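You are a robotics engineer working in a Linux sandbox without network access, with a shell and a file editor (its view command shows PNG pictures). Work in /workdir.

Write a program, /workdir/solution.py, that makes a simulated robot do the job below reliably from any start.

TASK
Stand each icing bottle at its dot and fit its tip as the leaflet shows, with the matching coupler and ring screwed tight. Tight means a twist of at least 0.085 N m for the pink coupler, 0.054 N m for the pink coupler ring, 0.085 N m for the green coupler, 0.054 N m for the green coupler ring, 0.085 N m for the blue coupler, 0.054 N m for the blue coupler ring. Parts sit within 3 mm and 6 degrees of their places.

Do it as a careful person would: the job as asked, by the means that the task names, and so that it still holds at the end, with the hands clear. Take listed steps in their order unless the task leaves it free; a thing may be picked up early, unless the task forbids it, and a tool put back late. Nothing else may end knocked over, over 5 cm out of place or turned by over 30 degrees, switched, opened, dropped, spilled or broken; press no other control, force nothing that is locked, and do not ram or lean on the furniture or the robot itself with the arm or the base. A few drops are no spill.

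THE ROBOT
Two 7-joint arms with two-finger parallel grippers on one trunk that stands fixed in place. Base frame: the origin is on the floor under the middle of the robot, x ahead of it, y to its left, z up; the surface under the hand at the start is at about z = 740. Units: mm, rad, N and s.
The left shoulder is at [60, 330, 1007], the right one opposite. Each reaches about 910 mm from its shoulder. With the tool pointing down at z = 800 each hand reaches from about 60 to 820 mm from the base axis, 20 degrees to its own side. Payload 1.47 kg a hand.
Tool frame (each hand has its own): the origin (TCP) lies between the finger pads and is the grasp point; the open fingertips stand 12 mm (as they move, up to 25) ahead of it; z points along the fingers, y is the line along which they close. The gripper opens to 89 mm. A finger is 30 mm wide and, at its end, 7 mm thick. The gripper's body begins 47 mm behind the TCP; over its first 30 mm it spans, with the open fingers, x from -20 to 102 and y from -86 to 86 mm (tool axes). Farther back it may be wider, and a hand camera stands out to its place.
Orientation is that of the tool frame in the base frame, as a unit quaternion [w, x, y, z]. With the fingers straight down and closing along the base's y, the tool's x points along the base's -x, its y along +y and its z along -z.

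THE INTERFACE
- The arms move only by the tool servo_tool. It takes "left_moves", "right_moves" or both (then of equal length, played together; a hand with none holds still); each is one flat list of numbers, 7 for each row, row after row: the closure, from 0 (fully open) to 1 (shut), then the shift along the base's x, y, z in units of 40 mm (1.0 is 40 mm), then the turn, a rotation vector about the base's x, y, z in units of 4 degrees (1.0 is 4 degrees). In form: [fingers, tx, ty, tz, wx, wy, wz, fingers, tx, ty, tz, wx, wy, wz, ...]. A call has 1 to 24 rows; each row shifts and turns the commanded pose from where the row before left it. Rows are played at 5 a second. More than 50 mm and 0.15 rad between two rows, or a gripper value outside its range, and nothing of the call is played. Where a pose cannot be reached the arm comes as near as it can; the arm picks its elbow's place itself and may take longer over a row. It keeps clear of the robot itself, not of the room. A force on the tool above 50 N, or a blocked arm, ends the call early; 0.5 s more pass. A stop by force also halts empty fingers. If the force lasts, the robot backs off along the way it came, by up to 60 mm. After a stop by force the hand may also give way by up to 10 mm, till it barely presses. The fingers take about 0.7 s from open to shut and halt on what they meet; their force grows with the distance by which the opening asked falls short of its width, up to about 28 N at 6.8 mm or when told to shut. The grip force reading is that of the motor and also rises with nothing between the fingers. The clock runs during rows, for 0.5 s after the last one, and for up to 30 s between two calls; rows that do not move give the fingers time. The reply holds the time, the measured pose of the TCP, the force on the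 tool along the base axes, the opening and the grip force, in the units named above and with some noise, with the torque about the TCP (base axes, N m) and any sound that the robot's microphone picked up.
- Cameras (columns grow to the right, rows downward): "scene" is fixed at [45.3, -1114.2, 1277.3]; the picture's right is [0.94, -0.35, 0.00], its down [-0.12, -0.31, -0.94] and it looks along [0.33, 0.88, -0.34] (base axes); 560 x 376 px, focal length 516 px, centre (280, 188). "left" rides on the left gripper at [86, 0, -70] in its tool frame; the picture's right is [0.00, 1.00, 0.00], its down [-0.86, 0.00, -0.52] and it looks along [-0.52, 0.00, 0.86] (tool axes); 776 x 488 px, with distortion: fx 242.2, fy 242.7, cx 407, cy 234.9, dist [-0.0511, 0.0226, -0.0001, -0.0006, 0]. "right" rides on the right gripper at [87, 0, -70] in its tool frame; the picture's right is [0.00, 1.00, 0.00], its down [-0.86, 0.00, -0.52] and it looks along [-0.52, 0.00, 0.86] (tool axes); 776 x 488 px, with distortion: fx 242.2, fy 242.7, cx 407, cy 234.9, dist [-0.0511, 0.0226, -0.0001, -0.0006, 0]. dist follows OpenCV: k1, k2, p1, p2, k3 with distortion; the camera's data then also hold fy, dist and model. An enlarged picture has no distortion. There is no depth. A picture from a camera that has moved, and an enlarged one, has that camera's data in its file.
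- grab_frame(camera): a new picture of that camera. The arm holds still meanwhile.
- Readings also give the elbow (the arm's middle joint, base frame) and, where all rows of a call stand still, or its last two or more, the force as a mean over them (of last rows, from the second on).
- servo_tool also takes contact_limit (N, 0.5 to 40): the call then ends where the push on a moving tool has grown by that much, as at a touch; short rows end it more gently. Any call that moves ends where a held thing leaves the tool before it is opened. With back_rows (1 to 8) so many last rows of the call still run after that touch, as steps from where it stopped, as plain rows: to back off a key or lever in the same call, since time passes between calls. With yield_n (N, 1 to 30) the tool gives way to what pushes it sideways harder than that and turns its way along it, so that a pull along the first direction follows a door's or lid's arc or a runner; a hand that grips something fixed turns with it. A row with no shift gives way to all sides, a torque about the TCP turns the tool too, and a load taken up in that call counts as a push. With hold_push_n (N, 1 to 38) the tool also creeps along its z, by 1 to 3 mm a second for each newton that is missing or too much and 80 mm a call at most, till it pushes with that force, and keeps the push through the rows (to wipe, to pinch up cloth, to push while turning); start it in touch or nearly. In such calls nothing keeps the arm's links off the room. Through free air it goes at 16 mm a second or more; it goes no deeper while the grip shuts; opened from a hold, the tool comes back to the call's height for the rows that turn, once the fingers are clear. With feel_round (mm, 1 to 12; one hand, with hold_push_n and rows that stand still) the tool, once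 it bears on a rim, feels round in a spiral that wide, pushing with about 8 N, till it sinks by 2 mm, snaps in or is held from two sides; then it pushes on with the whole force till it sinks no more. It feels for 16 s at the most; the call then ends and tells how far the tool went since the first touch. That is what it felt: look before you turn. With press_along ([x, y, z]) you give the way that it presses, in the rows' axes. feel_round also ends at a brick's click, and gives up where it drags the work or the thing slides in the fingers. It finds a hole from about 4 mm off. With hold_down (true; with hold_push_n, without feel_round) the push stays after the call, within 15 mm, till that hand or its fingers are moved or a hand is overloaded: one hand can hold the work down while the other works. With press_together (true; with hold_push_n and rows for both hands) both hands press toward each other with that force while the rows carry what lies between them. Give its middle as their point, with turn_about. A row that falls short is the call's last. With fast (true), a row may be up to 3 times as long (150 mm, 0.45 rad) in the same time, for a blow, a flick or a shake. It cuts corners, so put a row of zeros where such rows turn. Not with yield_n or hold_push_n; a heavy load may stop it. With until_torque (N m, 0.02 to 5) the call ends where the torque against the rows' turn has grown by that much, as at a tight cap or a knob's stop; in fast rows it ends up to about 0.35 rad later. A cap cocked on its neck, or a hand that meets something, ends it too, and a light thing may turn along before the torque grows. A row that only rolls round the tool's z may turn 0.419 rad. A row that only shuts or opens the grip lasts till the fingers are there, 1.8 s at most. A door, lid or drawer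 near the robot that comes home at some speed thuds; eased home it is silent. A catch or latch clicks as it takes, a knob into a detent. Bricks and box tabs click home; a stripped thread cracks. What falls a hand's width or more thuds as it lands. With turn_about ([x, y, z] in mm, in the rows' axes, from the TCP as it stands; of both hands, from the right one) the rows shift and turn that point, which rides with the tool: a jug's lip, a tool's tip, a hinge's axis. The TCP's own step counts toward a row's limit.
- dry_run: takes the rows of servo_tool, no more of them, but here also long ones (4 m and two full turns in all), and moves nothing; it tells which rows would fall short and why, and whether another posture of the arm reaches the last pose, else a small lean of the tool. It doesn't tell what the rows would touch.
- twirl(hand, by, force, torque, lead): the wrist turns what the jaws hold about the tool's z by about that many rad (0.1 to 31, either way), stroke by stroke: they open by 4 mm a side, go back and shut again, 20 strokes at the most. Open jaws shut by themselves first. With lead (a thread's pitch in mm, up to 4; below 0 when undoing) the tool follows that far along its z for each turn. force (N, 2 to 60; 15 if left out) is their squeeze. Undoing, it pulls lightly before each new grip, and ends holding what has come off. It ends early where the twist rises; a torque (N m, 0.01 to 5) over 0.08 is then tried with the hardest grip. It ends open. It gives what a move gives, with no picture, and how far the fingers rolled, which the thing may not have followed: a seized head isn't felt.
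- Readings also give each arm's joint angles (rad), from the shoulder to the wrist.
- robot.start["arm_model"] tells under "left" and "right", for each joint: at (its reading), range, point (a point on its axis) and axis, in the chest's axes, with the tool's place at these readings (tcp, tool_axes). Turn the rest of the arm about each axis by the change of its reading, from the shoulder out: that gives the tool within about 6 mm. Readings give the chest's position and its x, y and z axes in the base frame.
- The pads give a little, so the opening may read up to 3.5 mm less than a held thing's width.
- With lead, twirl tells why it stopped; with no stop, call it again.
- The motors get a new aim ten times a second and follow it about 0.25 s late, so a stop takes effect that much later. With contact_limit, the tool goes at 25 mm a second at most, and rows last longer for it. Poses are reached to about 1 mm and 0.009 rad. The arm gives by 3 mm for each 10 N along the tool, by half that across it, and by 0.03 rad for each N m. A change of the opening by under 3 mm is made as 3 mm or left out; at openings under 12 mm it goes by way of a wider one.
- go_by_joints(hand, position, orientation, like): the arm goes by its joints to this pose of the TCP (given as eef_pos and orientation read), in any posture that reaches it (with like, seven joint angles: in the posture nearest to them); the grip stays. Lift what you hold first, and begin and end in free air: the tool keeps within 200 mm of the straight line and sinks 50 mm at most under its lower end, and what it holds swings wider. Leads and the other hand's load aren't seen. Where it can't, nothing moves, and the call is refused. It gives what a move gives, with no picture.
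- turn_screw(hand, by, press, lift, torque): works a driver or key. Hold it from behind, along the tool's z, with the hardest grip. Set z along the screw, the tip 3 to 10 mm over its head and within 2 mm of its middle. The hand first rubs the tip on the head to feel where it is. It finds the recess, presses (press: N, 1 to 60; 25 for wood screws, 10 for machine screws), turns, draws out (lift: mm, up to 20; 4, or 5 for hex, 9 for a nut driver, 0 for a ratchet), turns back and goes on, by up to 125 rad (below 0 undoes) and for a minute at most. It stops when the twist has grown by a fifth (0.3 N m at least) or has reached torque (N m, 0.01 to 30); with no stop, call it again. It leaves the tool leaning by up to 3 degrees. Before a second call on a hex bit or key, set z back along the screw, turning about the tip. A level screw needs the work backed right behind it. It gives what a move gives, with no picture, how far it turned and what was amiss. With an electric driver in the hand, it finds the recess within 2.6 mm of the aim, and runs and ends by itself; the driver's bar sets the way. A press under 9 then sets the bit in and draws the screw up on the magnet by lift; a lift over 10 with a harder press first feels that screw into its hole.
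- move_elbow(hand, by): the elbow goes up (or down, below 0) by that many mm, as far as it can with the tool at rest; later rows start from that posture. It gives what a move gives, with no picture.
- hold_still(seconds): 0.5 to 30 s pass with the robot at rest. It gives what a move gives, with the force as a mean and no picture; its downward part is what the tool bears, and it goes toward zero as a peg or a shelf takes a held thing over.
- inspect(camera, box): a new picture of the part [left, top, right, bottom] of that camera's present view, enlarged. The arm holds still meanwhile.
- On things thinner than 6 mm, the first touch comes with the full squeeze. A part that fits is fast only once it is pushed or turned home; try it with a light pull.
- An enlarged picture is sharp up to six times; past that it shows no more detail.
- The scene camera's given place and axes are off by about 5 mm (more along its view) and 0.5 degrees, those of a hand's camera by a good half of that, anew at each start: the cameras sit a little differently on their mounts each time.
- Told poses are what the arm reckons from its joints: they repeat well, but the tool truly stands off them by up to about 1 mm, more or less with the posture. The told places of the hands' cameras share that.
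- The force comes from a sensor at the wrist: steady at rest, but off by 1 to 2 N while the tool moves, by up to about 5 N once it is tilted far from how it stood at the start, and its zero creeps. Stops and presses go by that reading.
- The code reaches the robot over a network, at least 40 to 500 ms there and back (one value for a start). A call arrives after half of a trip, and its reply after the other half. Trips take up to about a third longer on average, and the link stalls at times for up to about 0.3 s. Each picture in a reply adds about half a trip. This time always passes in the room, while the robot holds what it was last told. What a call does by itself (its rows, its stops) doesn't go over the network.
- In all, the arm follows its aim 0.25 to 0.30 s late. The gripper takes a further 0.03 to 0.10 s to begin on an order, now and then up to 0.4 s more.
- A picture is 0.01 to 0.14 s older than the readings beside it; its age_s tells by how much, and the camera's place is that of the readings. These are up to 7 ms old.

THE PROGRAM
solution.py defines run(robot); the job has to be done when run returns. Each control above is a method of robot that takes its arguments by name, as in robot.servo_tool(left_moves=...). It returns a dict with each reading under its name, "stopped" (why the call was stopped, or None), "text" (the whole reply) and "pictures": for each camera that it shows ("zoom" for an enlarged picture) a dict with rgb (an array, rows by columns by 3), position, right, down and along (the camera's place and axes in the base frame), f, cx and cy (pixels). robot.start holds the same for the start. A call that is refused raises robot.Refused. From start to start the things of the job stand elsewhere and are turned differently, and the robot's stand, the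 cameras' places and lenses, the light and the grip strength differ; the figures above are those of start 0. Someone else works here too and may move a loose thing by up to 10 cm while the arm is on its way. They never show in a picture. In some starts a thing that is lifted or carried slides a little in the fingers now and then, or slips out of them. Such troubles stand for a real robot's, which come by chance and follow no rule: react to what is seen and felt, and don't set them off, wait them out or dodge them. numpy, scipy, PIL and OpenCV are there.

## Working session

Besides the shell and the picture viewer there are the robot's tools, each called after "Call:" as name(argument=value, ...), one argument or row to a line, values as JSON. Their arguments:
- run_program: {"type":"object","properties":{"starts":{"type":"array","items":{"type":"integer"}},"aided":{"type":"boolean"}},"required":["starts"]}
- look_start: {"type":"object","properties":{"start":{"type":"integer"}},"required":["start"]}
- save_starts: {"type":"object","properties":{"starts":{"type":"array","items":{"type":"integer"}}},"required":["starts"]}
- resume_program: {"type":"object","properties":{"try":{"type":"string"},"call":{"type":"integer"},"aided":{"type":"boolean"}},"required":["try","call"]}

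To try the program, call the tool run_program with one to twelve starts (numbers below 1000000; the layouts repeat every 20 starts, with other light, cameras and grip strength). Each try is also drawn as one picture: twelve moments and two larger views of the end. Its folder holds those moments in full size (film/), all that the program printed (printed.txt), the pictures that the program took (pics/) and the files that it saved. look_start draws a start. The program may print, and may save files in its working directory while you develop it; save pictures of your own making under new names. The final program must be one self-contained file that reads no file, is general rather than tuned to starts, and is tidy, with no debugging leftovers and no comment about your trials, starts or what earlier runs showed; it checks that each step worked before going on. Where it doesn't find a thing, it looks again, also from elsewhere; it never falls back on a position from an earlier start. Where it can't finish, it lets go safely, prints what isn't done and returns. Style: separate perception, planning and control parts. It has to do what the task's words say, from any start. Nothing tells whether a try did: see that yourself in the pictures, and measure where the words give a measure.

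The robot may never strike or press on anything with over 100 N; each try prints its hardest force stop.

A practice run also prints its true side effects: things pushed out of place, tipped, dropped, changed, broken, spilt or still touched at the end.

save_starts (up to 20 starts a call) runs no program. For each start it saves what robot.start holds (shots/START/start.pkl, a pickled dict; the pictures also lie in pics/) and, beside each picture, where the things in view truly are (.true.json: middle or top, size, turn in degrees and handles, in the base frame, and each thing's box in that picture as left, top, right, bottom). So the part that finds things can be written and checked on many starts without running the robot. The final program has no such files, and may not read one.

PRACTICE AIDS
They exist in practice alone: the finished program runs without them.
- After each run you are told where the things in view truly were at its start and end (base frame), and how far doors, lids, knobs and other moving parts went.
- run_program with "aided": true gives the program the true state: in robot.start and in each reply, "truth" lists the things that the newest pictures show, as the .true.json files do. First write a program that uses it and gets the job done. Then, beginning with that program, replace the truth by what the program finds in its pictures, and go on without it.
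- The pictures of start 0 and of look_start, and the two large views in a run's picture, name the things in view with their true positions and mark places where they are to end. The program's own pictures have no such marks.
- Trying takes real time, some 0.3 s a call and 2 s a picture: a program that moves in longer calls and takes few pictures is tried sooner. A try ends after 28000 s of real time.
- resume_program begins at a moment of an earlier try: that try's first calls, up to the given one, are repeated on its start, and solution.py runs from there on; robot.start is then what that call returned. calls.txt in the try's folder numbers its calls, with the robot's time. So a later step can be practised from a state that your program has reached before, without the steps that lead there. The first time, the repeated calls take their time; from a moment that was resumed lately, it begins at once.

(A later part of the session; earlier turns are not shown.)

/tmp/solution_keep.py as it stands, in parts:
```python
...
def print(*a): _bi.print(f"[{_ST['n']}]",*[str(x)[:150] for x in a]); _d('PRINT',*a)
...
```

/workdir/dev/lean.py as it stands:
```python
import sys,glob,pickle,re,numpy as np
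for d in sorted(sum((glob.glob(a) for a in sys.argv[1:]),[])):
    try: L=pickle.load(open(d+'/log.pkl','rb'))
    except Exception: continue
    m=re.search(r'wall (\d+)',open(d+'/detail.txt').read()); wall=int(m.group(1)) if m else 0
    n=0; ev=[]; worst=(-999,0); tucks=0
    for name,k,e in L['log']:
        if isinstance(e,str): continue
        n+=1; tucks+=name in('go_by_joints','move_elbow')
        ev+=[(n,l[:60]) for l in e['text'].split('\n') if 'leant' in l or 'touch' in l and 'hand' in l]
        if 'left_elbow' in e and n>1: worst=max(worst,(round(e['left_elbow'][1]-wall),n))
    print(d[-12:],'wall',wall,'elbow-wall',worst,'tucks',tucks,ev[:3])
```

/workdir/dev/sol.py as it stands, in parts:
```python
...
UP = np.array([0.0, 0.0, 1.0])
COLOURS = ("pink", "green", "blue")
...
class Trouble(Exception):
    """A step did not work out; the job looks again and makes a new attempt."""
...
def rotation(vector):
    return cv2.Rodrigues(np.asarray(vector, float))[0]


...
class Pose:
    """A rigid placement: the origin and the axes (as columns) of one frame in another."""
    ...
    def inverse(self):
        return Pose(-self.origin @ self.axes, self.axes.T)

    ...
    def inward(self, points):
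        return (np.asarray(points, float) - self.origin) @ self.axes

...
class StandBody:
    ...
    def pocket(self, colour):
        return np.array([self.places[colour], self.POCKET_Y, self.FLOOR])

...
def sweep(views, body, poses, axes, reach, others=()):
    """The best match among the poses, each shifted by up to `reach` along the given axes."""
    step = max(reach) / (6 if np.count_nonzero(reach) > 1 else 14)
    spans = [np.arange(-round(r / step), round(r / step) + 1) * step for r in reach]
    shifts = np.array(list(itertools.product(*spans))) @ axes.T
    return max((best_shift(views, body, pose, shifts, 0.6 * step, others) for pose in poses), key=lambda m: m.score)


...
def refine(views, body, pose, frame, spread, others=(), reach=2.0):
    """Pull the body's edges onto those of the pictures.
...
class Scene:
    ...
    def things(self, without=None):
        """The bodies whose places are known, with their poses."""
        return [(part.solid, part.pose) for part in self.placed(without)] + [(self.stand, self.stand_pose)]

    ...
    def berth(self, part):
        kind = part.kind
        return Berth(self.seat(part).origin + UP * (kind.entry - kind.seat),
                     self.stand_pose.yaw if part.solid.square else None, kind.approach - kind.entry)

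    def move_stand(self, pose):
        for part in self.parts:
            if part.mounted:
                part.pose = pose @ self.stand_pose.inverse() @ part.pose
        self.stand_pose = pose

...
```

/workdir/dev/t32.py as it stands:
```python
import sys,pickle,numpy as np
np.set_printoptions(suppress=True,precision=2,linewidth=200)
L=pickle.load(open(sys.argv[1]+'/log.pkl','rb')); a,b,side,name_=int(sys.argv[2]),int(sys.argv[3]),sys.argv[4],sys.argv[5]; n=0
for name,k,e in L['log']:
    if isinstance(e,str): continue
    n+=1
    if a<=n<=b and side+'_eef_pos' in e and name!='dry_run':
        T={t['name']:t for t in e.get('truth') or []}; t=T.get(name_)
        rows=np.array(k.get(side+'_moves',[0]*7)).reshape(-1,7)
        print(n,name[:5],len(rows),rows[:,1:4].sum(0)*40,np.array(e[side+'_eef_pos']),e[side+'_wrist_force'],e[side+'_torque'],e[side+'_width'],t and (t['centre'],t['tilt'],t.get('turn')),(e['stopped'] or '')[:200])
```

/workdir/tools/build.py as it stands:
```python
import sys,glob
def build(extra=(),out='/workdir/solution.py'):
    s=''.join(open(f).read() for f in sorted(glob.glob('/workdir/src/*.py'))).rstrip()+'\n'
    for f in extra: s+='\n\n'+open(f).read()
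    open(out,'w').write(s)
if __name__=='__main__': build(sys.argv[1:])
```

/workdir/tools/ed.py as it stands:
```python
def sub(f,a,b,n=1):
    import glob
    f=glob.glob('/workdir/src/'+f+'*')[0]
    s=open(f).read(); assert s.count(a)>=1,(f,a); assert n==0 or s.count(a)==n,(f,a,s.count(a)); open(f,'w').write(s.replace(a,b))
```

```bash
cd /workdir; cat > /tmp/e2.py <<'E'
import sys; sys.path.insert(0,'/workdir/tools')
from ed import sub
sub('36','''        self.stand = self.stand_pose = None
''','''        self.stand = self.stand_pose = None
        self.offsets = {colour: np.zeros(3) for colour in COLOURS}   # of the stacks from their pockets' middles
''')
sub('36','''        return self.stand_pose @ Pose(self.stand.pocket(part.colour) + UP * part.kind.seat)
''','''        return self.stand_pose @ Pose(self.stand.pocket(part.colour) + self.offsets[part.colour] + UP * part.kind.seat)

    def centre_stack(self, colour, point):
        """Take it that the axis of this stack runs through the point."""
        self.offsets[colour] = (self.stand_pose.inward(point) - self.stand.pocket(colour)) * [1, 1, 0]
''')
sub('60','''            return replace(berth, point=np.array([*match.pose.origin[:2], berth.point[2]]))
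        pose = scene.stand_pose
        match = refine([view], scene.stand, pose, Pose(berth.point), [2, 2, 0, 0, 0, 0.02], scene.things()[:-1], 3)
        if match.edges < 0.35:
            raise Trouble("the stand is not in its place")
        scene.move_stand(match.pose)
        return scene.berth(part)
''','''            scene.centre_stack(part.colour, match.pose.origin)
        else:
            match = scene.match_stand([view], Pose(berth.point))
            if match.edges < 0.35:
                raise Trouble("the stand is not in its place")
            scene.move_stand(match.pose)
        return scene.berth(part)
''')
sub('36','''    def follow_stand(self, views):
        """Find the stand in the views, where it was or elsewhere; returns whether it is seen."""
        pose = self.stand_pose
        match = refine(views, self.stand, pose, pose, [2, 2, 0, 0, 0, 0.02], self.things()[:-1], 3)
''','''    def match_stand(self, views, pivot):
        return refine(views, self.stand, self.stand_pose, pivot, [2, 2, 0, 0, 0, 0.02], self.things()[:-1], 3)

    def follow_stand(self, views):
        """Find the stand in the views, where it was or elsewhere; returns whether it is seen."""
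        match = self.match_stand(views, self.stand_pose)
''')
sub('60','if height < 3 and tight:','if height < 3.5 and tight:')
E
python /tmp/e2.py; grep -A12 "SKEW steel tip" runs/030_start536/detail.txt | cut -c1-170 | head -3; grep -B8 -A8 "did not close" runs/030_start536/detail.txt | cut -c1-190;  grep -A14 -m1 "left the tool" runs/030_start535/detail.txt | cut -c1-190
```

```text
[278 564s] SKEW steel tip 1.4
[283 573s] touch [634.9, 16.3, 880.8] [0.2, 0.0, 0.9]
[283 573s] EASE steel tip True 1 0.0 0.0 0
[236 513s] SKEW copper tip 1.7
[239 519s] touch [553.0, 35.0, 881.2] [-0.1, 1.0, 1.0]
[239 519s] EASE copper tip True 1 0.3 0.0 0
[242 522s] match_seated copper tip pic 53 e0.58 p0.67 s0.91 moved [-0.3  1.4  0.9] [ -0.    0.  -18.7] err [-1.1  0.6  0.9] tilt 0
[242 522s] advance copper tip done=True cpu 2.1
[243 522s] choose steel tip right [ 635.7 -169.1  768. ] h16 t0 o36 true=True -> [634.5  15.9 881. ] h16 t0 home=True c15.1 cpu 0.3
[246 526s] match_near steel tip pic 55 e0.56 p1.00 s0.65 moved [ 1.4 -0.5  0. ] [0. 0. 0.] err [-0.2  0.3  0. ] tilt 0
[247 526s] choose steel tip right [ 636.9 -168.3  768. ] h16 t0 o36 true=True -> [634.5  15.9 881. ] h16 t0 home=True c15.0 cpu 0.3
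[253 537s] PRINT steel tip: the fingers did not close on it
[258 544s] match_seated gold tip pic 57 e0.55 p0.90 s0.92 moved [-0.1 -0.7 -1.6] [-0.  -0.   1.6] err [ 1.5  0.4 -1.6] tilt 0
[259 544s] match_seated copper tip pic 58 e0.60 p0.50 s0.91 moved [ 0.  -0.4  1.5] [   0.4    0.1 -163.3] err [-0.5  0.6  1.5] tilt 0
[260 544s] match_seated blue coupler pic 59 e0.65 p0.99 s0.87 moved [-0.2 -1.   1.5] [0. 0. 0.] err [-0.  -0.5  2. ] tilt 0
[260 544s] check_stand gold tip copper tip blue coupler cpu 0.6
[261 544s] choose steel tip right [ 636.9 -168.3  768. ] h-89 t0 o36 true=True -> [634.5  15.9 881. ] h-59 t0 home=True c16.2 cpu 0.3
[264 548s] match_near steel tip pic 61 e0.60 p0.99 s0.62 moved [-0.4 -0.5 -0. ] [0. 0. 0.] err [0.8 1.2 0. ] tilt 0
[265 548s] choose steel tip right [ 631.9 -225.8  768. ] h-95 t0 o36 true=True -> [634.5  15.9 881. ] h-59 t0 home=True c16.2 cpu 0.2
[268 550s] match_near steel tip pic 63 e0.62 p1.00 s0.62 moved [-0.2  0.2 -0. ] [0. 0. 0.] err [0.7 1.2 0. ] tilt 0
[69 112s] STOP servo_tool stopped in row 4 (left hand): the held thing left the tool; the commanded pose is now the measured one
[69 112s] PRINT green bottle: stopped in row 4 (left hand): the held thing left the tool; the commanded pose is now the measured one
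[74 119s] match_seated pink bottle pic 22 e0.75 p1.00 s0.78 moved [-0.6 -0.3 -0.4] [-0.   0.  -0.1] err [ 0.2  0.  -0.4] tilt 0
[75 119s] match_seated green bottle pic 23 e0.16 p0.67 s0.77 moved [ 0.1 -1.2  5. ] [-0.   0.  -2.9] err [  50.9 -427.6   -1.4] tilt 0
[75 119s] check_stand pink bottle green bottle cpu 0.4
[80 130s] match_near green bottle pic 25 e0.69 p0.80 s0.90 moved [0.6 1.1 0. ] [-0.   0.  -5.3] err [-1.   0.6  0. ] tilt 0
[80 130s] match_near green bottle pic 25 e0.69 p0.80 s0.90 moved [0. 0. 0.] [ 0.  -0.   0.1] err [-1.   0.6  0. ] tilt 0
[80 130s] search green bottle [462.3 494.1 787. ] lean 0 truth [[463.0, 495.0, 787.0], 0] cpu 0.8
[81 130s] choose green bottle left [462.3 494.1 808.4] h21 t0 o62 true=True -> [525.4  70.1 814.4] h-91 t0 home=True c10.4 cpu 0.0
[84 132s] match_near green bottle pic 27 e0.76 p0.74 s0.89 moved [ 0.1 -0.1 -0. ] [-0.   0.  -0.2] err [-0.9  0.5  0. ] tilt 0
[85 132s] choose green bottle left [462.3 494.3 808.4] h21 t0 o62 true=True -> [525.4  70.1 814.4] h-91 t0 home=True c10.4 cpu 0.0
[93 145s] match_gripped green bottle pic 28 e0.63 p0.80 s0.91 moved [-0.4 -0.1  0. ] [-0.   0.  -0.6] err [-0.3  0.7  0. ] tilt 0
[96 152s] match_held green bottle pic 29 e0.46 p0.89 s0.93 moved [ 1.2  0.1 10.7] [0.  0.9 0. ] err [ 0.2  0.2 -1.5] tilt 0
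[96 152s] SKEW green bottle 2.4
[101 161s] touch [525.6, 69.4, 826.9] [0.0, -0.8, -0.3]
```

```bash
cd /workdir; cat > /tmp/e3.py <<'E'
import sys; sys.path.insert(0,'/workdir/tools')
from ed import sub
sub('36','''        self.offsets = {colour: np.zeros(3) for colour in COLOURS}   # of the stacks from their pockets' middles
''','''        self.offsets = {}   # by colour, how far a stack was seen to stand off the middle of its pocket
''')
sub('36','''        return self.stand_pose @ Pose(self.stand.pocket(part.colour) + self.offsets[part.colour] + UP * part.kind.seat)
''','''        foot = self.stand.pocket(part.colour) + self.offsets.get(part.colour, 0)
        return self.stand_pose @ Pose(foot + UP * part.kind.seat)
''')
sub('36','''                part.pose = pose @ self.stand_pose.inverse() @ part.pose
        self.stand_pose = pose
''','''                part.pose = pose @ self.stand_pose.inverse() @ part.pose
        self.stand_pose, self.offsets = pose, {}
''')
sub('34','''    rough = sweep([view], part.solid, [pose], pinch.axes, (0, 0, 10), others)
''','''    slides = (0, 0, max(10, part.solid.height / 5))
    rough = sweep([view], part.solid, [pose], pinch.axes, slides, others)
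''')
sub('34','''        swings = [pinch @ Pose(axes=rotation([0, angle, 0])) @ pinch.inverse() @ pose for angle in np.arange(-6, 7) * 0.05]
        rough = sweep([view], part.solid, swings, pinch.axes, (0, 0, 10), others)
''','''        swings = [pinch @ Pose(axes=rotation([0, 0.05 * k, 0])) @ pinch.inverse() @ pose for k in range(-6, 7)]
        rough = sweep([view], part.solid, swings, pinch.axes, slides, others)
''')
sub('60','''        """Run a step and report its trouble; returns whether it went through."""
        try:
            step(*arguments)
        except Trouble as trouble:''','''        """Run a step and report its trouble, also with a picture that cannot be used; returns whether it worked."""
        try:
            step(*arguments)
        except (Trouble, ValueError, cv2.error) as trouble:''')
E
python /tmp/e3.py; python tools/build.py dev/rec.py; python -c "import solution"; awk 'length>120{print FILENAME": "FNR": "length}' src/*.py
```

```text
src/40_planning.py: 115: 123
src/40_planning.py: 308: 121
src/50_control.py: 79: 122
```

Call:
run_program(
  starts=[538,539,540,541,543,544,545,546,547,548,549,550],
  aided=true,
)

```text
start 538: the program ran to its end; ended at 905 s after 338 calls; force stops 0; side effects: none; picture: runs/031_start538/film.png
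truly, at the start (base frame, mm): icing bottle stand middle [497.0, -83.0, 758.0], turned -90.0 degrees; pink icing bottle middle [620.0, 224.0, 787.0], turned 77.0 degrees; gold star tip middle [550.0, -452.0, 757.0], turned 56.0 degrees; green icing bottle middle [688.0, 324.0, 787.0], turned -48.0 degrees; copper leaf tip middle [611.0, -197.0, 757.0], turned -58.0 degrees; blue icing bottle middle [632.0, 75.0, 787.0], turned -78.0 degrees; steel round tip middle [638.0, -394.0, 757.0], turned 100.0 degrees; pink coupler middle [395.0, -5.0, 757.0], turned -94.0 degrees; pink coupler ring middle [560.0, -269.0, 746.0], turned 6.0 degrees; green coupler middle [498.0, 98.0, 757.0], turned 71.0 degrees; green coupler ring middle [508.0, -358.0, 746.0], turned -127.0 degrees; blue coupler middle [503.0, 207.0, 757.0], turned 180.0 degrees; blue coupler ring middle [413.0, -183.0, 746.0], turned 171.0 degrees
truly, at the end (base frame, mm): icing bottle stand middle [497.0, -83.0, 758.0], turned -90.0 degrees; pink icing bottle middle [507.0, 1.0, 793.0], turned -2.0 degrees; gold star tip middle [507.0, 1.0, 870.0], turned 60.0 degrees; green icing bottle middle [507.0, -84.0, 793.0], turned -2.0 degrees; copper leaf tip middle [507.0, -84.0, 870.0], turned -43.0 degrees; blue icing bottle middle [506.0, -169.0, 793.0], turned -91.0 degrees; steel round tip middle [506.0, -169.0, 870.0], turned 95.0 degrees; pink coupler middle [507.0, 1.0, 846.0], turned -87.0 degrees; pink coupler ring middle [507.0, 1.0, 852.0], turned 5.0 degrees; green coupler middle [507.0, -84.0, 846.0], turned 54.0 degrees; green coupler ring middle [507.0, -84.0, 852.0], turned -125.0 degrees; blue coupler middle [506.0, -169.0, 846.0], turned 137.0 degrees; blue coupler ring middle [506.0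, -169.0, 852.0], turned -148.0 degrees; icing bottle leaflet middle [808.0, -72.0, 873.0], turned -93.0 degrees
[338] All three bottles are fitted.
calls 338 time 902

start 539: the program ran to its end; ended at 781 s after 328 calls; force stops 0; side effects: none; picture: runs/031_start539/film.png
truly, at the start (base frame, mm): icing bottle stand middle [591.0, 61.0, 758.0], turned 97.0 degrees; pink icing bottle middle [591.0, 345.0, 787.0], turned -84.0 degrees; gold star tip middle [613.0, -190.0, 757.0], turned -89.0 degrees; green icing bottle middle [589.0, 533.0, 787.0], turned 179.0 degrees; copper leaf tip middle [693.0, -67.0, 757.0], turned 86.0 degrees; blue icing bottle middle [593.0, 247.0, 787.0], turned -31.0 degrees; steel round tip middle [718.0, -161.0, 757.0], turned 45.0 degrees; pink coupler middle [463.0, 260.0, 757.0], turned -26.0 degrees; pink coupler ring middle [484.0, -176.0, 746.0], turned -24.0 degrees; green coupler middle [427.0, 383.0, 757.0], turned 84.0 degrees; green coupler ring middle [620.0, -255.0, 746.0], turned 164.0 degrees; blue coupler middle [501.0, 469.0, 757.0], turned -48.0 degrees; blue coupler ring middle [398.0, -4.0, 746.0], turned -126.0 degrees
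truly, at the end (base frame, mm): icing bottle stand middle [591.0, 61.0, 758.0], turned 97.0 degrees; pink icing bottle middle [592.0, -25.0, 793.0], turned -85.0 degrees; gold star tip middle [592.0, -25.0, 870.0], turned -92.0 degrees; green icing bottle middle [581.0, 59.0, 793.0], turned -172.0 degrees; copper leaf tip middle [582.0, 59.0, 870.0], turned 116.0 degrees; blue icing bottle middle [571.0, 144.0, 793.0], turned 7.0 degrees; steel round tip middle [570.0, 144.0, 870.0], turned 71.0 degrees; pink coupler middle [592.0, -25.0, 846.0], turned -37.0 degrees; pink coupler ring middle [592.0, -25.0, 852.0], turned -31.0 degrees; green coupler middle [581.0, 59.0, 846.0], turned 95.0 degrees; green coupler ring middle [581.0, 59.0, 852.0], turned -166.0 degrees; blue coupler middle [571.0, 144.0, 846.0], turned -41.0 degrees; blue coupler ring middle [571.0, 144.0, 852.0], turned -146.0 degrees; icing bottle leaflet middle [893.0, 31.0, 873.0], turned -89.0 degrees; letter a type middle [482.0, -635.0, 749.0], turned -5.0 degrees; letter o type middle [552.0, -625.0, 749.0], turned -70.0 degrees
[328] All three bottles are fitted.
calls 328 time 780

start 540: the program ran to its end; ended at 802 s after 325 calls; force stops 0; side effects: none; picture: runs/031_start540/film.png
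truly, at the start (base frame, mm): icing bottle stand middle [465.0, 36.0, 758.0], turned -171.0 degrees; pink icing bottle middle [444.0, 271.0, 787.0], turned 48.0 degrees; gold star tip middle [539.0, -212.0, 757.0], turned 66.0 degrees; green icing bottle middle [502.0, 526.0, 787.0], turned 127.0 degrees; copper leaf tip middle [574.0, -85.0, 757.0], turned 49.0 degrees; blue icing bottle middle [583.0, 301.0, 787.0], turned 54.0 degrees; steel round tip middle [665.0, -212.0, 757.0], turned -40.0 degrees; pink coupler middle [471.0, 351.0, 757.0], turned -120.0 degrees; pink coupler ring middle [504.0, -145.0, 746.0], turned -36.0 degrees; green coupler middle [400.0, 350.0, 757.0], turned 53.0 degrees; green coupler ring middle [481.0, -365.0, 746.0], turned -165.0 degrees; blue coupler middle [306.0, 414.0, 757.0], turned 109.0 degrees; blue coupler ring middle [394.0, -121.0, 746.0], turned -103.0 degrees; icing bottle leaflet middle [768.0, 108.0, 873.0], turned -89.0 degrees
truly, at the end (base frame, mm): icing bottle stand middle [465.0, 36.0, 758.0], turned -171.0 degrees; pink icing bottle middle [550.0, 39.0, 793.0], turned 7.0 degrees; gold star tip middle [550.0, 38.0, 870.0], turned 85.0 degrees; green icing bottle middle [466.0, 26.0, 793.0], turned 96.0 degrees; copper leaf tip middle [466.0, 26.0, 870.0], turned 30.0 degrees; blue icing bottle middle [382.0, 12.0, 793.0], turned 98.0 degrees; steel round tip middle [382.0, 13.0, 870.0], turned -40.0 degrees; pink coupler middle [550.0, 39.0, 846.0], turned -125.0 degrees; pink coupler ring middle [550.0, 39.0, 852.0], turned -37.0 degrees; green coupler middle [466.0, 26.0, 846.0], turned 55.0 degrees; green coupler ring middle [466.0, 26.0, 852.0], turned -152.0 degrees; blue coupler middle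 [382.0, 12.0, 846.0], turned 148.0 degrees; blue coupler ring middle [382.0, 12.0, 852.0], turned -105.0 degrees; icing bottle leaflet middle [768.0, 108.0, 873.0], turned -89.0 degrees
[325] All three bottles are fitted.
calls 325 time 800

start 541: the program ran to its end; ended at 901 s after 362 calls; force stops 1, the hardest at 50 N; side effects: none; picture: runs/031_start541/film.png
truly, at the start (base frame, mm): icing bottle stand middle [470.0, -122.0, 758.0], turned -9.0 degrees; pink icing bottle middle [423.0, 32.0, 787.0], turned -74.0 degrees; gold star tip middle [588.0, -405.0, 757.0], turned -41.0 degrees; green icing bottle middle [536.0, 312.0, 787.0], turned -3.0 degrees; copper leaf tip middle [497.0, -296.0, 757.0], turned -55.0 degrees; blue icing bottle middle [559.0, 50.0, 787.0], turned -115.0 degrees; steel round tip middle [444.0, -229.0, 757.0], turned 73.0 degrees; pink coupler middle [309.0, 100.0, 757.0], turned 111.0 degrees; pink coupler ring middle [445.0, -421.0, 746.0], turned -121.0 degrees; green coupler middle [501.0, 164.0, 757.0], turned -52.0 degrees; green coupler ring middle [300.0, -487.0, 746.0], turned -92.0 degrees; blue coupler middle [321.0, 271.0, 757.0], turned -85.0 degrees; blue coupler ring middle [313.0, -252.0, 746.0], turned 138.0 degrees; icing bottle leaflet middle [761.0, -41.0, 873.0], turned -80.0 degrees
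truly, at the end (base frame, mm): icing bottle stand middle [470.0, -122.0, 758.0], turned -9.0 degrees; pink icing bottle middle [388.0, -100.0, 793.0], turned -101.0 degrees; gold star tip middle [388.0, -99.0, 870.0], turned -44.0 degrees; green icing bottle middle [472.0, -113.0, 793.0], turned -10.0 degrees; copper leaf tip middle [472.0, -113.0, 870.0], turned -46.0 degrees; blue icing bottle middle [556.0, -126.0, 793.0], turned -101.0 degrees; steel round tip middle [556.0, -126.0, 870.0], turned 108.0 degrees; pink coupler middle [388.0, -100.0, 846.0], turned 114.0 degrees; pink coupler ring middle [388.0, -100.0, 852.0], turned -119.0 degrees; green coupler middle [472.0, -113.0, 846.0], turned -59.0 degrees; green coupler ring middle [472.0, -113.0, 852.0], turned -73.0 degrees; blue coupler middle [556.0, -126.0, 846.0], turned -86.0 degrees; blue coupler ring middle [556.0, -126.0, 852.0], turned 128.0 degrees; icing bottle leaflet middle [761.0, -41.0, 873.0], turned -80.0 degrees
[42] pink bottle: stopped in row 5 (right hand): the held thing left the tool; the commanded pose is now the measured one
[43] pink bottle: stopped in row 6 (right hand): the force on the tool passed its limit at 50 N (the readings are from after the stop); the commanded pose 
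[362] All three bottles are fitted.
calls 362 time 900

start 543: the program ran to its end; ended at 889 s after 410 calls; force stops 0; side effects: none; picture: runs/031_start543/film.png
truly, at the start (base frame, mm): icing bottle stand middle [537.0, -103.0, 758.0], turned -88.0 degrees; pink icing bottle middle [540.0, 89.0, 787.0], turned 150.0 degrees; gold star tip middle [697.0, -398.0, 757.0], turned 143.0 degrees; green icing bottle middle [618.0, 201.0, 787.0], turned -15.0 degrees; copper leaf tip middle [529.0, -348.0, 757.0], turned 31.0 degrees; blue icing bottle middle [666.0, -37.0, 787.0], turned 72.0 degrees; steel round tip middle [494.0, -285.0, 757.0], turned 157.0 degrees; pink coupler middle [414.0, 43.0, 757.0], turned 144.0 degrees; pink coupler ring middle [359.0, -384.0, 746.0], turned -130.0 degrees; green coupler middle [475.0, 159.0, 757.0], turned -42.0 degrees; green coupler ring middle [495.0, -416.0, 746.0], turned 112.0 degrees; blue coupler middle [415.0, 347.0, 757.0], turned -52.0 degrees; blue coupler ring middle [452.0, -171.0, 746.0], turned -1.0 degrees; icing bottle leaflet middle [825.0, 43.0, 873.0], turned -86.0 degrees
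truly, at the end (base frame, mm): icing bottle stand middle [537.0, -103.0, 758.0], turned -88.0 degrees; pink icing bottle middle [544.0, -18.0, 793.0], turned 91.0 degrees; gold star tip middle [544.0, -17.0, 870.0], turned 153.0 degrees; green icing bottle middle [547.0, -103.0, 793.0], turned -90.0 degrees; copper leaf tip middle [547.0, -103.0, 870.0], turned 40.0 degrees; blue icing bottle middle [550.0, -188.0, 793.0], turned 90.0 degrees; steel round tip middle [550.0, -188.0, 870.0], turned -173.0 degrees; pink coupler middle [544.0, -18.0, 846.0], turned 150.0 degrees; pink coupler ring middle [544.0, -18.0, 852.0], turned -130.0 degrees; green coupler middle [547.0, -103.0, 846.0], turned -23.0 degrees; green coupler ring middle [547.0, -103.0, 852.0], turned 116.0 degrees; blue coupler middle [550.0, -188.0, 846.0], turned -59.0 degrees; blue coupler ring middle [550.0, -188.0, 852.0], turned 0.0 degrees; icing bottle leaflet middle [825.0, 43.0, 873.0], turned -86.0 degrees
[65] green bottle: stopped in row 4 (left hand): the held thing left the tool; the commanded pose is now the measured one
[113] blue bottle: stopped in row 5 (right hand): the held thing left the tool; the commanded pose is now the measured one
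[159] pink coupler: the fingers did not close on it
[410] All three bottles are fitted.
calls 410 time 888

start 544: the program ran to its end; ended at 796 s after 331 calls; force stops 0; side effects: none; picture: runs/031_start544/film.png
truly, at the start (base frame, mm): icing bottle stand middle [534.0, 84.0, 758.0], turned 101.0 degrees; pink icing bottle middle [741.0, 317.0, 787.0], turned -90.0 degrees; gold star tip middle [525.0, -238.0, 757.0], turned 111.0 degrees; green icing bottle middle [496.0, 502.0, 787.0], turned -18.0 degrees; copper leaf tip middle [674.0, -45.0, 757.0], turned -167.0 degrees; blue icing bottle middle [619.0, 276.0, 787.0], turned -26.0 degrees; steel round tip middle [574.0, -175.0, 757.0], turned 48.0 degrees; pink coupler middle [419.0, 209.0, 757.0], turned 21.0 degrees; pink coupler ring middle [451.0, -191.0, 746.0], turned 121.0 degrees; green coupler middle [497.0, 288.0, 757.0], turned -156.0 degrees; green coupler ring middle [451.0, -289.0, 746.0], turned 144.0 degrees; blue coupler middle [417.0, 388.0, 757.0], turned -171.0 degrees; blue coupler ring middle [506.0, -138.0, 746.0], turned -18.0 degrees; icing bottle leaflet middle [841.0, -45.0, 873.0], turned -78.0 degrees
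truly, at the end (base frame, mm): icing bottle stand middle [534.0, 84.0, 758.0], turned 101.0 degrees; pink icing bottle middle [540.0, -1.0, 793.0], turned -171.0 degrees; gold star tip middle [540.0, -1.0, 870.0], turned 119.0 degrees; green icing bottle middle [524.0, 82.0, 793.0], turned -80.0 degrees; copper leaf tip middle [524.0, 82.0, 870.0], turned -167.0 degrees; blue icing bottle middle [508.0, 165.0, 793.0], turned -79.0 degrees; steel round tip middle [508.0, 165.0, 870.0], turned 52.0 degrees; pink coupler middle [540.0, -1.0, 846.0], turned 20.0 degrees; pink coupler ring middle [540.0, -1.0, 852.0], turned 120.0 degrees; green coupler middle [524.0, 82.0, 846.0], turned -150.0 degrees; green coupler ring middle [524.0, 82.0, 852.0], turned -167.0 degrees; blue coupler middle [508.0, 165.0, 846.0], turned -171.0 degrees; blue coupler ring middle [508.0, 165.0, 852.0], turned 8.0 degrees; icing bottle leaflet middle [841.0, -45.0, 873.0], turned -78.0 degrees
[331] All three bottles are fitted.
calls 331 time 795

start 545: the program ran to its end; ended at 824 s after 333 calls; force stops 0; side effects: none; picture: runs/031_start545/film.png
truly, at the start (base frame, mm): icing bottle stand middle [564.0, -32.0, 758.0], turned -117.0 degrees; pink icing bottle middle [733.0, 303.0, 787.0], turned -35.0 degrees; gold star tip middle [659.0, -271.0, 757.0], turned -114.0 degrees; green icing bottle middle [776.0, 383.0, 787.0], turned -121.0 degrees; copper leaf tip middle [712.0, -270.0, 757.0], turned -157.0 degrees; blue icing bottle middle [671.0, 163.0, 787.0], turned 49.0 degrees; steel round tip middle [653.0, -208.0, 757.0], turned -19.0 degrees; pink coupler middle [526.0, 180.0, 757.0], turned -12.0 degrees; pink coupler ring middle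 [504.0, -355.0, 746.0], turned 140.0 degrees; green coupler middle [597.0, 209.0, 757.0], turned 17.0 degrees; green coupler ring middle [497.0, -487.0, 746.0], turned 6.0 degrees; blue coupler middle [485.0, 394.0, 757.0], turned -45.0 degrees; blue coupler ring middle [486.0, -245.0, 746.0], turned 3.0 degrees
truly, at the end (base frame, mm): icing bottle stand middle [564.0, -32.0, 758.0], turned -117.0 degrees; pink icing bottle middle [612.0, 38.0, 793.0], turned -28.0 degrees; gold star tip middle [611.0, 39.0, 870.0], turned -117.0 degrees; green icing bottle middle [573.0, -38.0, 793.0], turned 152.0 degrees; copper leaf tip middle [573.0, -38.0, 870.0], turned -88.0 degrees; blue icing bottle middle [533.0, -113.0, 793.0], turned -29.0 degrees; steel round tip middle [534.0, -113.0, 870.0], turned -25.0 degrees; pink coupler middle [612.0, 38.0, 846.0], turned -7.0 degrees; pink coupler ring middle [612.0, 38.0, 852.0], turned 146.0 degrees; green coupler middle [573.0, -38.0, 846.0], turned 9.0 degrees; green coupler ring middle [573.0, -38.0, 852.0], turned 4.0 degrees; blue coupler middle [533.0, -113.0, 846.0], turned -53.0 degrees; blue coupler ring middle [533.0, -113.0, 852.0], turned -1.0 degrees; icing bottle leaflet middle [878.0, -137.0, 873.0], turned -98.0 degrees
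[333] All three bottles are fitted.
calls 333 time 822

start 546: the program ran to its end; ended at 837 s after 352 calls; force stops 0; side effects: none; picture: runs/031_start546/film.png
truly, at the start (base frame, mm): icing bottle stand middle [486.0, -131.0, 758.0], turned 0.0 degrees; pink icing bottle middle [673.0, 179.0, 787.0], turned -118.0 degrees; gold star tip middle [501.0, -335.0, 757.0], turned 22.0 degrees; green icing bottle middle [542.0, 275.0, 787.0], turned -3.0 degrees; copper leaf tip middle [608.0, -255.0, 757.0], turned 93.0 degrees; blue icing bottle middle [539.0, 80.0, 787.0], turned -37.0 degrees; steel round tip middle [560.0, -312.0, 757.0], turned -75.0 degrees; pink coupler middle [444.0, 60.0, 757.0], turned -130.0 degrees; pink coupler ring middle [425.0, -378.0, 746.0], turned 177.0 degrees; green coupler middle [318.0, 190.0, 757.0], turned -25.0 degrees; green coupler ring middle [350.0, -466.0, 746.0], turned -117.0 degrees; blue coupler middle [432.0, 334.0, 757.0], turned -40.0 degrees; blue coupler ring middle [438.0, -224.0, 746.0], turned 80.0 degrees; icing bottle leaflet middle [777.0, -155.0, 873.0], turned -89.0 degrees
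truly, at the end (base frame, mm): icing bottle stand middle [486.0, -131.0, 758.0], turned 0.0 degrees; pink icing bottle middle [401.0, -121.0, 793.0], turned 180.0 degrees; gold star tip middle [401.0, -121.0, 870.0], turned 24.0 degrees; green icing bottle middle [486.0, -120.0, 793.0], turned -91.0 degrees; copper leaf tip middle [486.0, -121.0, 870.0], turned 76.0 degrees; blue icing bottle middle [571.0, -121.0, 793.0], turned -92.0 degrees; steel round tip middle [572.0, -122.0, 870.0], turned -86.0 degrees; pink coupler middle [401.0, -121.0, 846.0], turned -133.0 degrees; pink coupler ring middle [401.0, -121.0, 852.0], turned 165.0 degrees; green coupler middle [486.0, -120.0, 846.0], turned -34.0 degrees; green coupler ring middle [486.0, -120.0, 852.0], turned -112.0 degrees; blue coupler middle [571.0, -121.0, 846.0], turned -53.0 degrees; blue coupler ring middle [571.0, -121.0, 852.0], turned 115.0 degrees; icing bottle leaflet middle [777.0, -155.0, 873.0], turned -89.0 degrees
[66] green bottle: stopped in row 11 (left hand): the held thing left the tool; the commanded pose is now the measured one
[352] All three bottles are fitted.
calls 352 time 836

start 547: the program ran to its end; ended at 748 s after 318 calls; force stops 0; side effects: none; picture: runs/031_start547/film.png
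truly, at the start (base frame, mm): icing bottle stand middle [492.0, -28.0, 758.0], turned -125.0 degrees; pink icing bottle middle [563.0, 287.0, 787.0], turned 175.0 degrees; gold star tip middle [631.0, -317.0, 757.0], turned -168.0 degrees; green icing bottle middle [627.0, 359.0, 787.0], turned -55.0 degrees; copper leaf tip middle [530.0, -211.0, 757.0], turned -105.0 degrees; blue icing bottle middle [500.0, 187.0, 787.0], turned -120.0 degrees; steel round tip middle [630.0, -212.0, 757.0], turned 66.0 degrees; pink coupler middle [414.0, 169.0, 757.0], turned -180.0 degrees; pink coupler ring middle [484.0, -271.0, 746.0], turned -30.0 degrees; green coupler middle [416.0, 235.0, 757.0], turned 69.0 degrees; green coupler ring middle [537.0, -355.0, 746.0], turned -164.0 degrees; blue coupler middle [452.0, 325.0, 757.0], turned 175.0 degrees; blue coupler ring middle [423.0, -279.0, 746.0], turned 54.0 degrees; icing bottle leaflet middle [774.0, -30.0, 873.0], turned -91.0 degrees
truly, at the end (base frame, mm): icing bottle stand middle [492.0, -28.0, 758.0], turned -125.0 degrees; pink icing bottle middle [548.0, 36.0, 793.0], turned 143.0 degrees; gold star tip middle [548.0, 36.0, 870.0], turned -159.0 degrees; green icing bottle middle [501.0, -34.0, 793.0], turned -35.0 degrees; copper leaf tip middle [500.0, -33.0, 870.0], turned -100.0 degrees; blue icing bottle middle [451.0, -104.0, 793.0], turned -126.0 degrees; steel round tip middle [451.0, -104.0, 870.0], turned 83.0 degrees; pink coupler middle [548.0, 36.0, 846.0], turned 171.0 degrees; pink coupler ring middle [548.0, 36.0, 852.0], turned -34.0 degrees; green coupler middle [501.0, -34.0, 846.0], turned 75.0 degrees; green coupler ring middle [501.0, -34.0, 852.0], turned -172.0 degrees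; blue coupler middle [451.0, -104.0, 846.0], turned 171.0 degrees; blue coupler ring middle [451.0, -104.0, 852.0], turned 59.0 degrees; icing bottle leaflet middle [774.0, -30.0, 873.0], turned -91.0 degrees
[318] All three bottles are fitted.
calls 318 time 748

start 548: the program ran to its end; ended at 905 s after 319 calls; force stops 0; side effects: none; picture: runs/031_start548/film.png
truly, at the start (base frame, mm): icing bottle stand middle [420.0, -177.0, 758.0], turned -98.0 degrees; pink icing bottle middle [637.0, 106.0, 787.0], turned 66.0 degrees; gold star tip middle [443.0, -396.0, 757.0], turned -174.0 degrees; green icing bottle middle [555.0, 221.0, 787.0], turned 11.0 degrees; copper leaf tip middle [481.0, -414.0, 757.0], turned -176.0 degrees; blue icing bottle middle [511.0, 31.0, 787.0], turned 25.0 degrees; steel round tip middle [579.0, -305.0, 757.0], turned 36.0 degrees; pink coupler middle [285.0, 24.0, 757.0], turned -98.0 degrees; pink coupler ring middle [277.0, -391.0, 746.0], turned -31.0 degrees; green coupler middle [353.0, 135.0, 757.0], turned 52.0 degrees; green coupler ring middle [439.0, -478.0, 746.0], turned 13.0 degrees; blue coupler middle [428.0, 110.0, 757.0], turned 0.0 degrees; blue coupler ring middle [309.0, -308.0, 746.0], turned 1.0 degrees; icing bottle leaflet middle [725.0, -200.0, 873.0], turned -84.0 degrees
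truly, at the end (base frame, mm): icing bottle stand middle [420.0, -177.0, 758.0], turned -98.0 degrees; pink icing bottle middle [441.0, -94.0, 793.0], turned -8.0 degrees; gold star tip middle [440.0, -94.0, 870.0], turned -161.0 degrees; green icing bottle middle [429.0, -178.0, 793.0], turned -99.0 degrees; copper leaf tip middle [429.0, -178.0, 870.0], turned -172.0 degrees; blue icing bottle middle [418.0, -262.0, 793.0], turned 80.0 degrees; steel round tip middle [418.0, -262.0, 870.0], turned 42.0 degrees; pink coupler middle [441.0, -94.0, 846.0], turned -109.0 degrees; pink coupler ring middle [441.0, -94.0, 852.0], turned -27.0 degrees; green coupler middle [429.0, -178.0, 846.0], turned 45.0 degrees; green coupler ring middle [429.0, -178.0, 852.0], turned 41.0 degrees; blue coupler middle [418.0, -262.0, 846.0], turned 3.0 degrees; blue coupler ring middle [418.0, -262.0, 852.0], turned 6.0 degrees; icing bottle leaflet middle [725.0, -200.0, 873.0], turned -84.0 degrees
[319] All three bottles are fitted.
calls 319 time 902

start 549: the program ran to its end; ended at 822 s after 313 calls; force stops 0; side effects: none; picture: runs/031_start549/film.png
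truly, at the start (base frame, mm): icing bottle stand middle [446.0, -134.0, 758.0], turned -120.0 degrees; pink icing bottle middle [571.0, 184.0, 787.0], turned 33.0 degrees; gold star tip middle [573.0, -455.0, 757.0], turned -131.0 degrees; green icing bottle middle [441.0, 251.0, 787.0], turned 130.0 degrees; copper leaf tip middle [534.0, -380.0, 757.0], turned 62.0 degrees; blue icing bottle middle [500.0, 60.0, 787.0], turned 134.0 degrees; steel round tip middle [503.0, -322.0, 757.0], turned -116.0 degrees; pink coupler middle [302.0, -50.0, 757.0], turned -80.0 degrees; pink coupler ring middle [342.0, -379.0, 746.0], turned -46.0 degrees; green coupler middle [430.0, 71.0, 757.0], turned -172.0 degrees; green coupler ring middle [468.0, -466.0, 746.0], turned 16.0 degrees; blue coupler middle [341.0, 173.0, 757.0], turned 113.0 degrees; blue coupler ring middle [379.0, -318.0, 746.0], turned -81.0 degrees
truly, at the end (base frame, mm): icing bottle stand middle [446.0, -134.0, 758.0], turned -120.0 degrees; pink icing bottle middle [497.0, -64.0, 793.0], turned -31.0 degrees; gold star tip middle [497.0, -64.0, 870.0], turned -132.0 degrees; green icing bottle middle [455.0, -139.0, 793.0], turned 148.0 degrees; copper leaf tip middle [455.0, -139.0, 870.0], turned 125.0 degrees; blue icing bottle middle [412.0, -213.0, 793.0], turned 150.0 degrees; steel round tip middle [413.0, -213.0, 870.0], turned -114.0 degrees; pink coupler middle [497.0, -64.0, 846.0], turned -85.0 degrees; pink coupler ring middle [497.0, -64.0, 852.0], turned -37.0 degrees; green coupler middle [455.0, -139.0, 846.0], turned 180.0 degrees; green coupler ring middle [455.0, -139.0, 852.0], turned 16.0 degrees; blue coupler middle [412.0, -213.0, 846.0], turned 116.0 degrees;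 blue coupler ring middle [412.0, -213.0, 852.0], turned -80.0 degrees; icing bottle leaflet middle [787.0, -148.0, 873.0], turned -97.0 degrees
[313] All three bottles are fitted.
calls 313 time 820

start 550: the program ran to its end; ended at 790 s after 347 calls; force stops 0; side effects: none; picture: runs/031_start550/film.png
truly, at the start (base frame, mm): icing bottle stand middle [434.0, -72.0, 758.0], turned -91.0 degrees; pink icing bottle middle [468.0, 314.0, 787.0], turned -94.0 degrees; gold star tip middle [489.0, -336.0, 757.0], turned 68.0 degrees; green icing bottle middle [541.0, 302.0, 787.0], turned -171.0 degrees; copper leaf tip middle [377.0, -266.0, 757.0], turned -120.0 degrees; blue icing bottle middle [513.0, 161.0, 787.0], turned 29.0 degrees; steel round tip middle [566.0, -219.0, 757.0], turned -1.0 degrees; pink coupler middle [305.0, 147.0, 757.0], turned 123.0 degrees; pink coupler ring middle [301.0, -251.0, 746.0], turned 32.0 degrees; green coupler middle [401.0, 135.0, 757.0], turned -55.0 degrees; green coupler ring middle [333.0, -420.0, 746.0], turned 50.0 degrees; blue coupler middle [317.0, 358.0, 757.0], turned 159.0 degrees; blue coupler ring middle [262.0, -101.0, 746.0], turned -172.0 degrees; icing bottle leaflet middle [732.0, -66.0, 873.0], turned -82.0 degrees
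truly, at the end (base frame, mm): icing bottle stand middle [434.0, -72.0, 758.0], turned -91.0 degrees; pink icing bottle middle [445.0, 12.0, 793.0], turned -92.0 degrees; gold star tip middle [445.0, 12.0, 870.0], turned 82.0 degrees; green icing bottle middle [444.0, -73.0, 793.0], turned 87.0 degrees; copper leaf tip middle [444.0, -73.0, 870.0], turned -99.0 degrees; blue icing bottle middle [442.0, -158.0, 793.0], turned -1.0 degrees; steel round tip middle [443.0, -158.0, 870.0], turned -1.0 degrees; pink coupler middle [445.0, 12.0, 846.0], turned 133.0 degrees; pink coupler ring middle [445.0, 12.0, 852.0], turned 23.0 degrees; green coupler middle [444.0, -73.0, 846.0], turned -63.0 degrees; green coupler ring middle [444.0, -73.0, 852.0], turned 55.0 degrees; blue coupler middle [442.0, -158.0, 846.0], turned 119.0 degrees; blue coupler ring middle [442.0, -158.0, 852.0], turned 180.0 degrees; icing bottle leaflet middle [732.0, -66.0, 873.0], turned -82.0 degrees
[347] All three bottles are fitted.
calls 347 time 789
```

```bash
cd /workdir; python dev/t32.py runs/031_start541 38 48 right "pink icing bottle" | cut -c1-330; sed -n 5,22p runs/031_start541/detail.txt | cut -c1-200; python dev/lean.py "runs/031*" "runs/030*" | tail -20
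```

```text
38 servo 3 [ 0.06 -0.16 -0.35] [422.7  32.1 808.9] [0.4, 0.5, 0.5] [-0.08, 0.05, 0.02] 61.9 ([423.0, 32.0, 787.0], 0, None) 
39 servo 3 [ 0.06 -0.23 -0.35] [423.7  31.9 807.7] [0.3, 0.3, 0.5] [-0.06, 0.03, 0.0] 61.9 ([423.0, 32.0, 787.0], 0, None) 
40 servo 1 [0. 0. 0.] [423.6  31.9 807.8] [0.3, 0.4, 0.5] [-0.07, 0.02, 0.0] 43.9 ([423.0, 32.0, 787.0], 0, None) 
42 servo 14 [ -35.91 -129.92   59.54] [423.   31.2 923.3] [0.1, 0.2, 0.2] [-0.04, 0.01, 0.0] 10.4 ([421.0, 32.0, 787.0], 0, None) stopped in row 5 (right hand): the held thing left the tool; the commanded pose is now the measured one
43 servo 7 [  0.75  -0.83 -94.44] [423.6  30.6 858.2] [0.3, -0.2, 2.0] [-0.07, 0.03, 0.0] 0.0 ([421.0, 32.0, 787.0], 0, None) stopped in row 6 (right hand): the force on the tool passed its limit at 50 N (the readings are from after the stop); the commanded pose is now the measured one
44 servo 1 [0. 0. 0.] [423.8  30.8 858.2] [0.2, 0.2, 0.3] [-0.03, 0.01, 0.0] 56.3 ([421.0, 32.0, 787.0], 0, None) 
45 servo 4 [ 0.    0.   62.77] [423.1  31.1 921. ] [0.2, 0.6, 0.4] [-0.1, 0.02, 0.01] 56.3 ([421.0, 32.0, 787.0], 0, None) 
46 servo 17 [  46.71 -153.03   44.03] [ 470.1 -121.9  964.4] [0.3, 0.3, 0.3] [-0.05, 0.03, 0.01] 88.7 ([421.0, 32.0, 787.0], 0, None) 
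[32 66s] match_near pink bottle pic 13 e0.74 p0.95 s0.91 moved [-0.3  0.4  0. ] [ 0.  -0.   0.6] err [-0.3  0.2  0. ] tilt 0
[33 66s] choose pink bottle right [422.8  31.8 808.4] h16 t0 o62 true=True -> [387.8 -99.6 814.4] h-9 t0 home=True c9.9 cpu 0.1
[41 80s] match_gripped pink bottle pic 14 e0.58 p0.89 s0.91 moved [-0.6  0.2  0. ] [ 0. -0.  0.] err [-0.9  0.4  0. ] tilt 0
[42 82s] STOP servo_tool stopped in row 5 (right hand): the held thing left the tool; the commanded pose is now the measured one
[42 82s] PRINT pink bottle: stopped in row 5 (right hand): the held thing left the tool; the commanded pose is now the measured one
[43 84s] STOP servo_tool stopped in row 6 (right hand): the force on the tool passed its limit at 50 N (the readings are from after the stop); the commanded pose is now the measured one
[43 84s] PRINT pink bottle: stopped in row 6 (right hand): the force on the tool passed its limit at 50 N (the readings are from after the stop); the commanded pose is now the measured one
[48 91s] match_seated pink bottle pic 16 e0.13 p0.54 s0.76 moved [0.  1.2 2.4] [0.  0.  1.1] err [133.2  26.8  -4. ] tilt 0
[48 91s] check_stand pink bottle cpu 0.2
[52 100s] match_near pink bottle pic 18 e0.70 p0.87 s0.91 moved [0.5 0.3 0. ] [ 0.  -0.  -0.7] err [-0.3  0.5 -0. ] tilt 0
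[52 100s] match_near pink bottle pic 18 e0.70 p0.87 s0.91 moved [ 0. -0.  0.] [ 0. -0. -0.] err [-0.3  0.5 -0. ] tilt 0
[52 100s] search pink bottle [421.2  31.4 787. ] lean 0 truth [[421.0, 32.0, 787.0], 0] cpu 1.4
[53 100s] choose pink bottle right [421.2  31.4 808.4] h16 t0 o62 true=True -> [387.8 -99.6 814.4] h-9 t0 home=True c10.1 cpu 0.1
[56 104s] match_near pink bottle pic 20 e0.76 p0.95 s0.91 moved [-0.2 -0.3  0. ] [0.  0.  0.5] err [-0.2  0.3 -0. ] tilt 0
[57 104s] choose pink bottle right [420.9  31.6 808.4] h16 t0 o62 true=True -> [387.8 -99.6 814.4] h-9 t0 home=True c9.9 cpu 0.1
[65 117s] match_gripped pink bottle pic 21 e0.62 p0.86 s0.90 moved [-0.3  0.   0. ] [0.  0.  0.2] err [-0.5  0.4  0. ] tilt 0
[67 121s] match_held pink bottle pic 22 e0.60 p0.84 s0.90 moved [ 0.2 -0.  -0. ] [-0.  -0.1 -0. ] err [ 0.1  0.6 -0.5] tilt 0
[74 133s] touch [388.2, -100.0, 814.8] [-0.2, 0.0, 0.7]
030_start533 wall 680 elbow-wall (-141, 11) tucks 3 []
030_start534 wall 480 elbow-wall (-143, 16) tucks 2 []
030_start535 wall 680 elbow-wall (-319, 92) tucks 1 []
030_start536 wall 630 elbow-wall (-224, 156) tucks 3 []
030_start537 wall 480 elbow-wall (-142, 15) tucks 1 []
030_start542 wall 480 elbow-wall (-143, 17) tucks 4 []
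031_start538 wall 530 elbow-wall (-122, 12) tucks 3 []
031_start539 wall 680 elbow-wall (-210, 14) tucks 2 []
031_start540 wall 680 elbow-wall (-153, 14) tucks 2 []
031_start541 wall 530 elbow-wall (-146, 209) tucks 2 []
031_start543 wall 530 elbow-wall (-188, 15) tucks 3 []
031_start544 wall 680 elbow-wall (-170, 14) tucks 2 []
031_start545 wall 580 elbow-wall (-146, 63) tucks 3 []
031_start546 wall 540 elbow-wall (-189, 61) tucks 3 []
031_start547 wall 580 elbow-wall (-135, 14) tucks 2 []
031_start548 wall 480 elbow-wall (-143, 14) tucks 1 []
031_start549 wall 480 elbow-wall (-143, 15) tucks 1 []
031_start550 wall 580 elbow-wall (-202, 15) tucks 3 []
```

```bash
cd /workdir; cat > dev/t34.py <<'E'
import sys,glob,pickle,numpy as np
for d in sorted(sum((glob.glob(a) for a in sys.argv[1:]),[])):
    try: L=pickle.load(open(d+'/log.pkl','rb'))['log']
    except Exception: continue
    E=[x for x in L if not isinstance(x[2],str)]
    for i,(name,k,e) in enumerate(E):
        if 'left the tool' in (e.get('stopped') or ''):
            h='left' if 'left_moves' in k else 'right'
            prev=next(x[2] for x in E[i-1::-1] if h+'_width' in x[2])
            print(d[-12:],i+1,h[0],'width',prev[h+'_width'],'->',e[h+'_width'],'z',prev[h+'_eef_pos'][2],'->',e[h+'_eef_pos'][2],'Fz',e[h+'_wrist_force'][2],'grip',e[h+'_finger_force'])
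E
python dev/t34.py "runs/01[89]*" "runs/02[0-6]*" "runs/03*"; cat dev/lean.py
```

```text
018_start415 39 l width 43.9 -> 0.0 z 809.1 -> 922.7 Fz -0.5 grip 18.1
018_start418 65 l width 44.0 -> 0.0 z 808.6 -> 942.5 Fz -0.6 grip 18.4
019_start421 235 r width 35.9 -> 0.0 z 767.6 -> 877.9 Fz 0.1 grip 22.2
019_start423 192 r width 35.6 -> 2.0 z 794.5 -> 804.2 Fz -0.2 grip 3.0
019_start425 185 r width 44.0 -> 26.8 z 803.5 -> 853.0 Fz -0.2 grip 22.8
019_start425 475 r width 18.4 -> 0.0 z 767.6 -> 878.1 Fz -0.4 grip 18.5
023_start446 133 r width 36.0 -> 0.0 z 766.7 -> 879.4 Fz -0.4 grip 17.3
023_start446 230 l width 35.6 -> 0.0 z 766.4 -> 846.5 Fz 0.7 grip 22.9
026_start521 381 r width 28.9 -> 0.0 z 932.9 -> 795.3 Fz 2.2 grip 20.6
026_start526 165 l width 35.5 -> 0.0 z 767.2 -> 838.2 Fz -0.6 grip 22.7
026_start531 42 l width 43.9 -> 0.0 z 809.3 -> 923.6 Fz 0.4 grip 20.7
026_start531 86 l width 43.9 -> 0.0 z 808.8 -> 922.3 Fz 0.0 grip 19.3
026_start531 306 r width 17.9 -> 0.0 z 768.2 -> 888.6 Fz -0.6 grip 21.4
030_start535 69 l width 44.1 -> 0.0 z 808.6 -> 936.6 Fz 0.4 grip 22.1
031_start541 42 r width 43.9 -> 10.4 z 807.8 -> 923.3 Fz 0.2 grip 3.1
031_start543 65 l width 44.1 -> 0.0 z 808.6 -> 928.1 Fz 0.0 grip 19.7
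031_start543 113 r width 44.1 -> 0.0 z 808.4 -> 923.3 Fz -0.6 grip 20.5
031_start546 66 l width 44.1 -> 0.0 z 808.6 -> 923.2 Fz 0.1 grip 20.1
import sys,glob,pickle,re,numpy as np
for d in sorted(sum((glob.glob(a) for a in sys.argv[1:]),[])):
    try: L=pickle.load(open(d+'/log.pkl','rb'))
    except Exception: continue
    m=re.search(r'wall (\d+)',open(d+'/detail.txt').read()); wall=int(m.group(1)) if m else 0
    n=0; ev=[]; worst=(-999,0); tucks=0
    for name,k,e in L['log']:
        if isinstance(e,str): continue
        n+=1; tucks+=name in('go_by_joints','move_elbow')
        ev+=[(n,l[:60]) for l in e['text'].split('\n') if 'leant' in l or 'touch' in l and 'hand' in l]
        if 'left_elbow' in e and n>1: worst=max(worst,(round(e['left_elbow'][1]-wall),n))
    print(d[-12:],'wall',wall,'elbow-wall',worst,'tucks',tucks,ev[:3])
```

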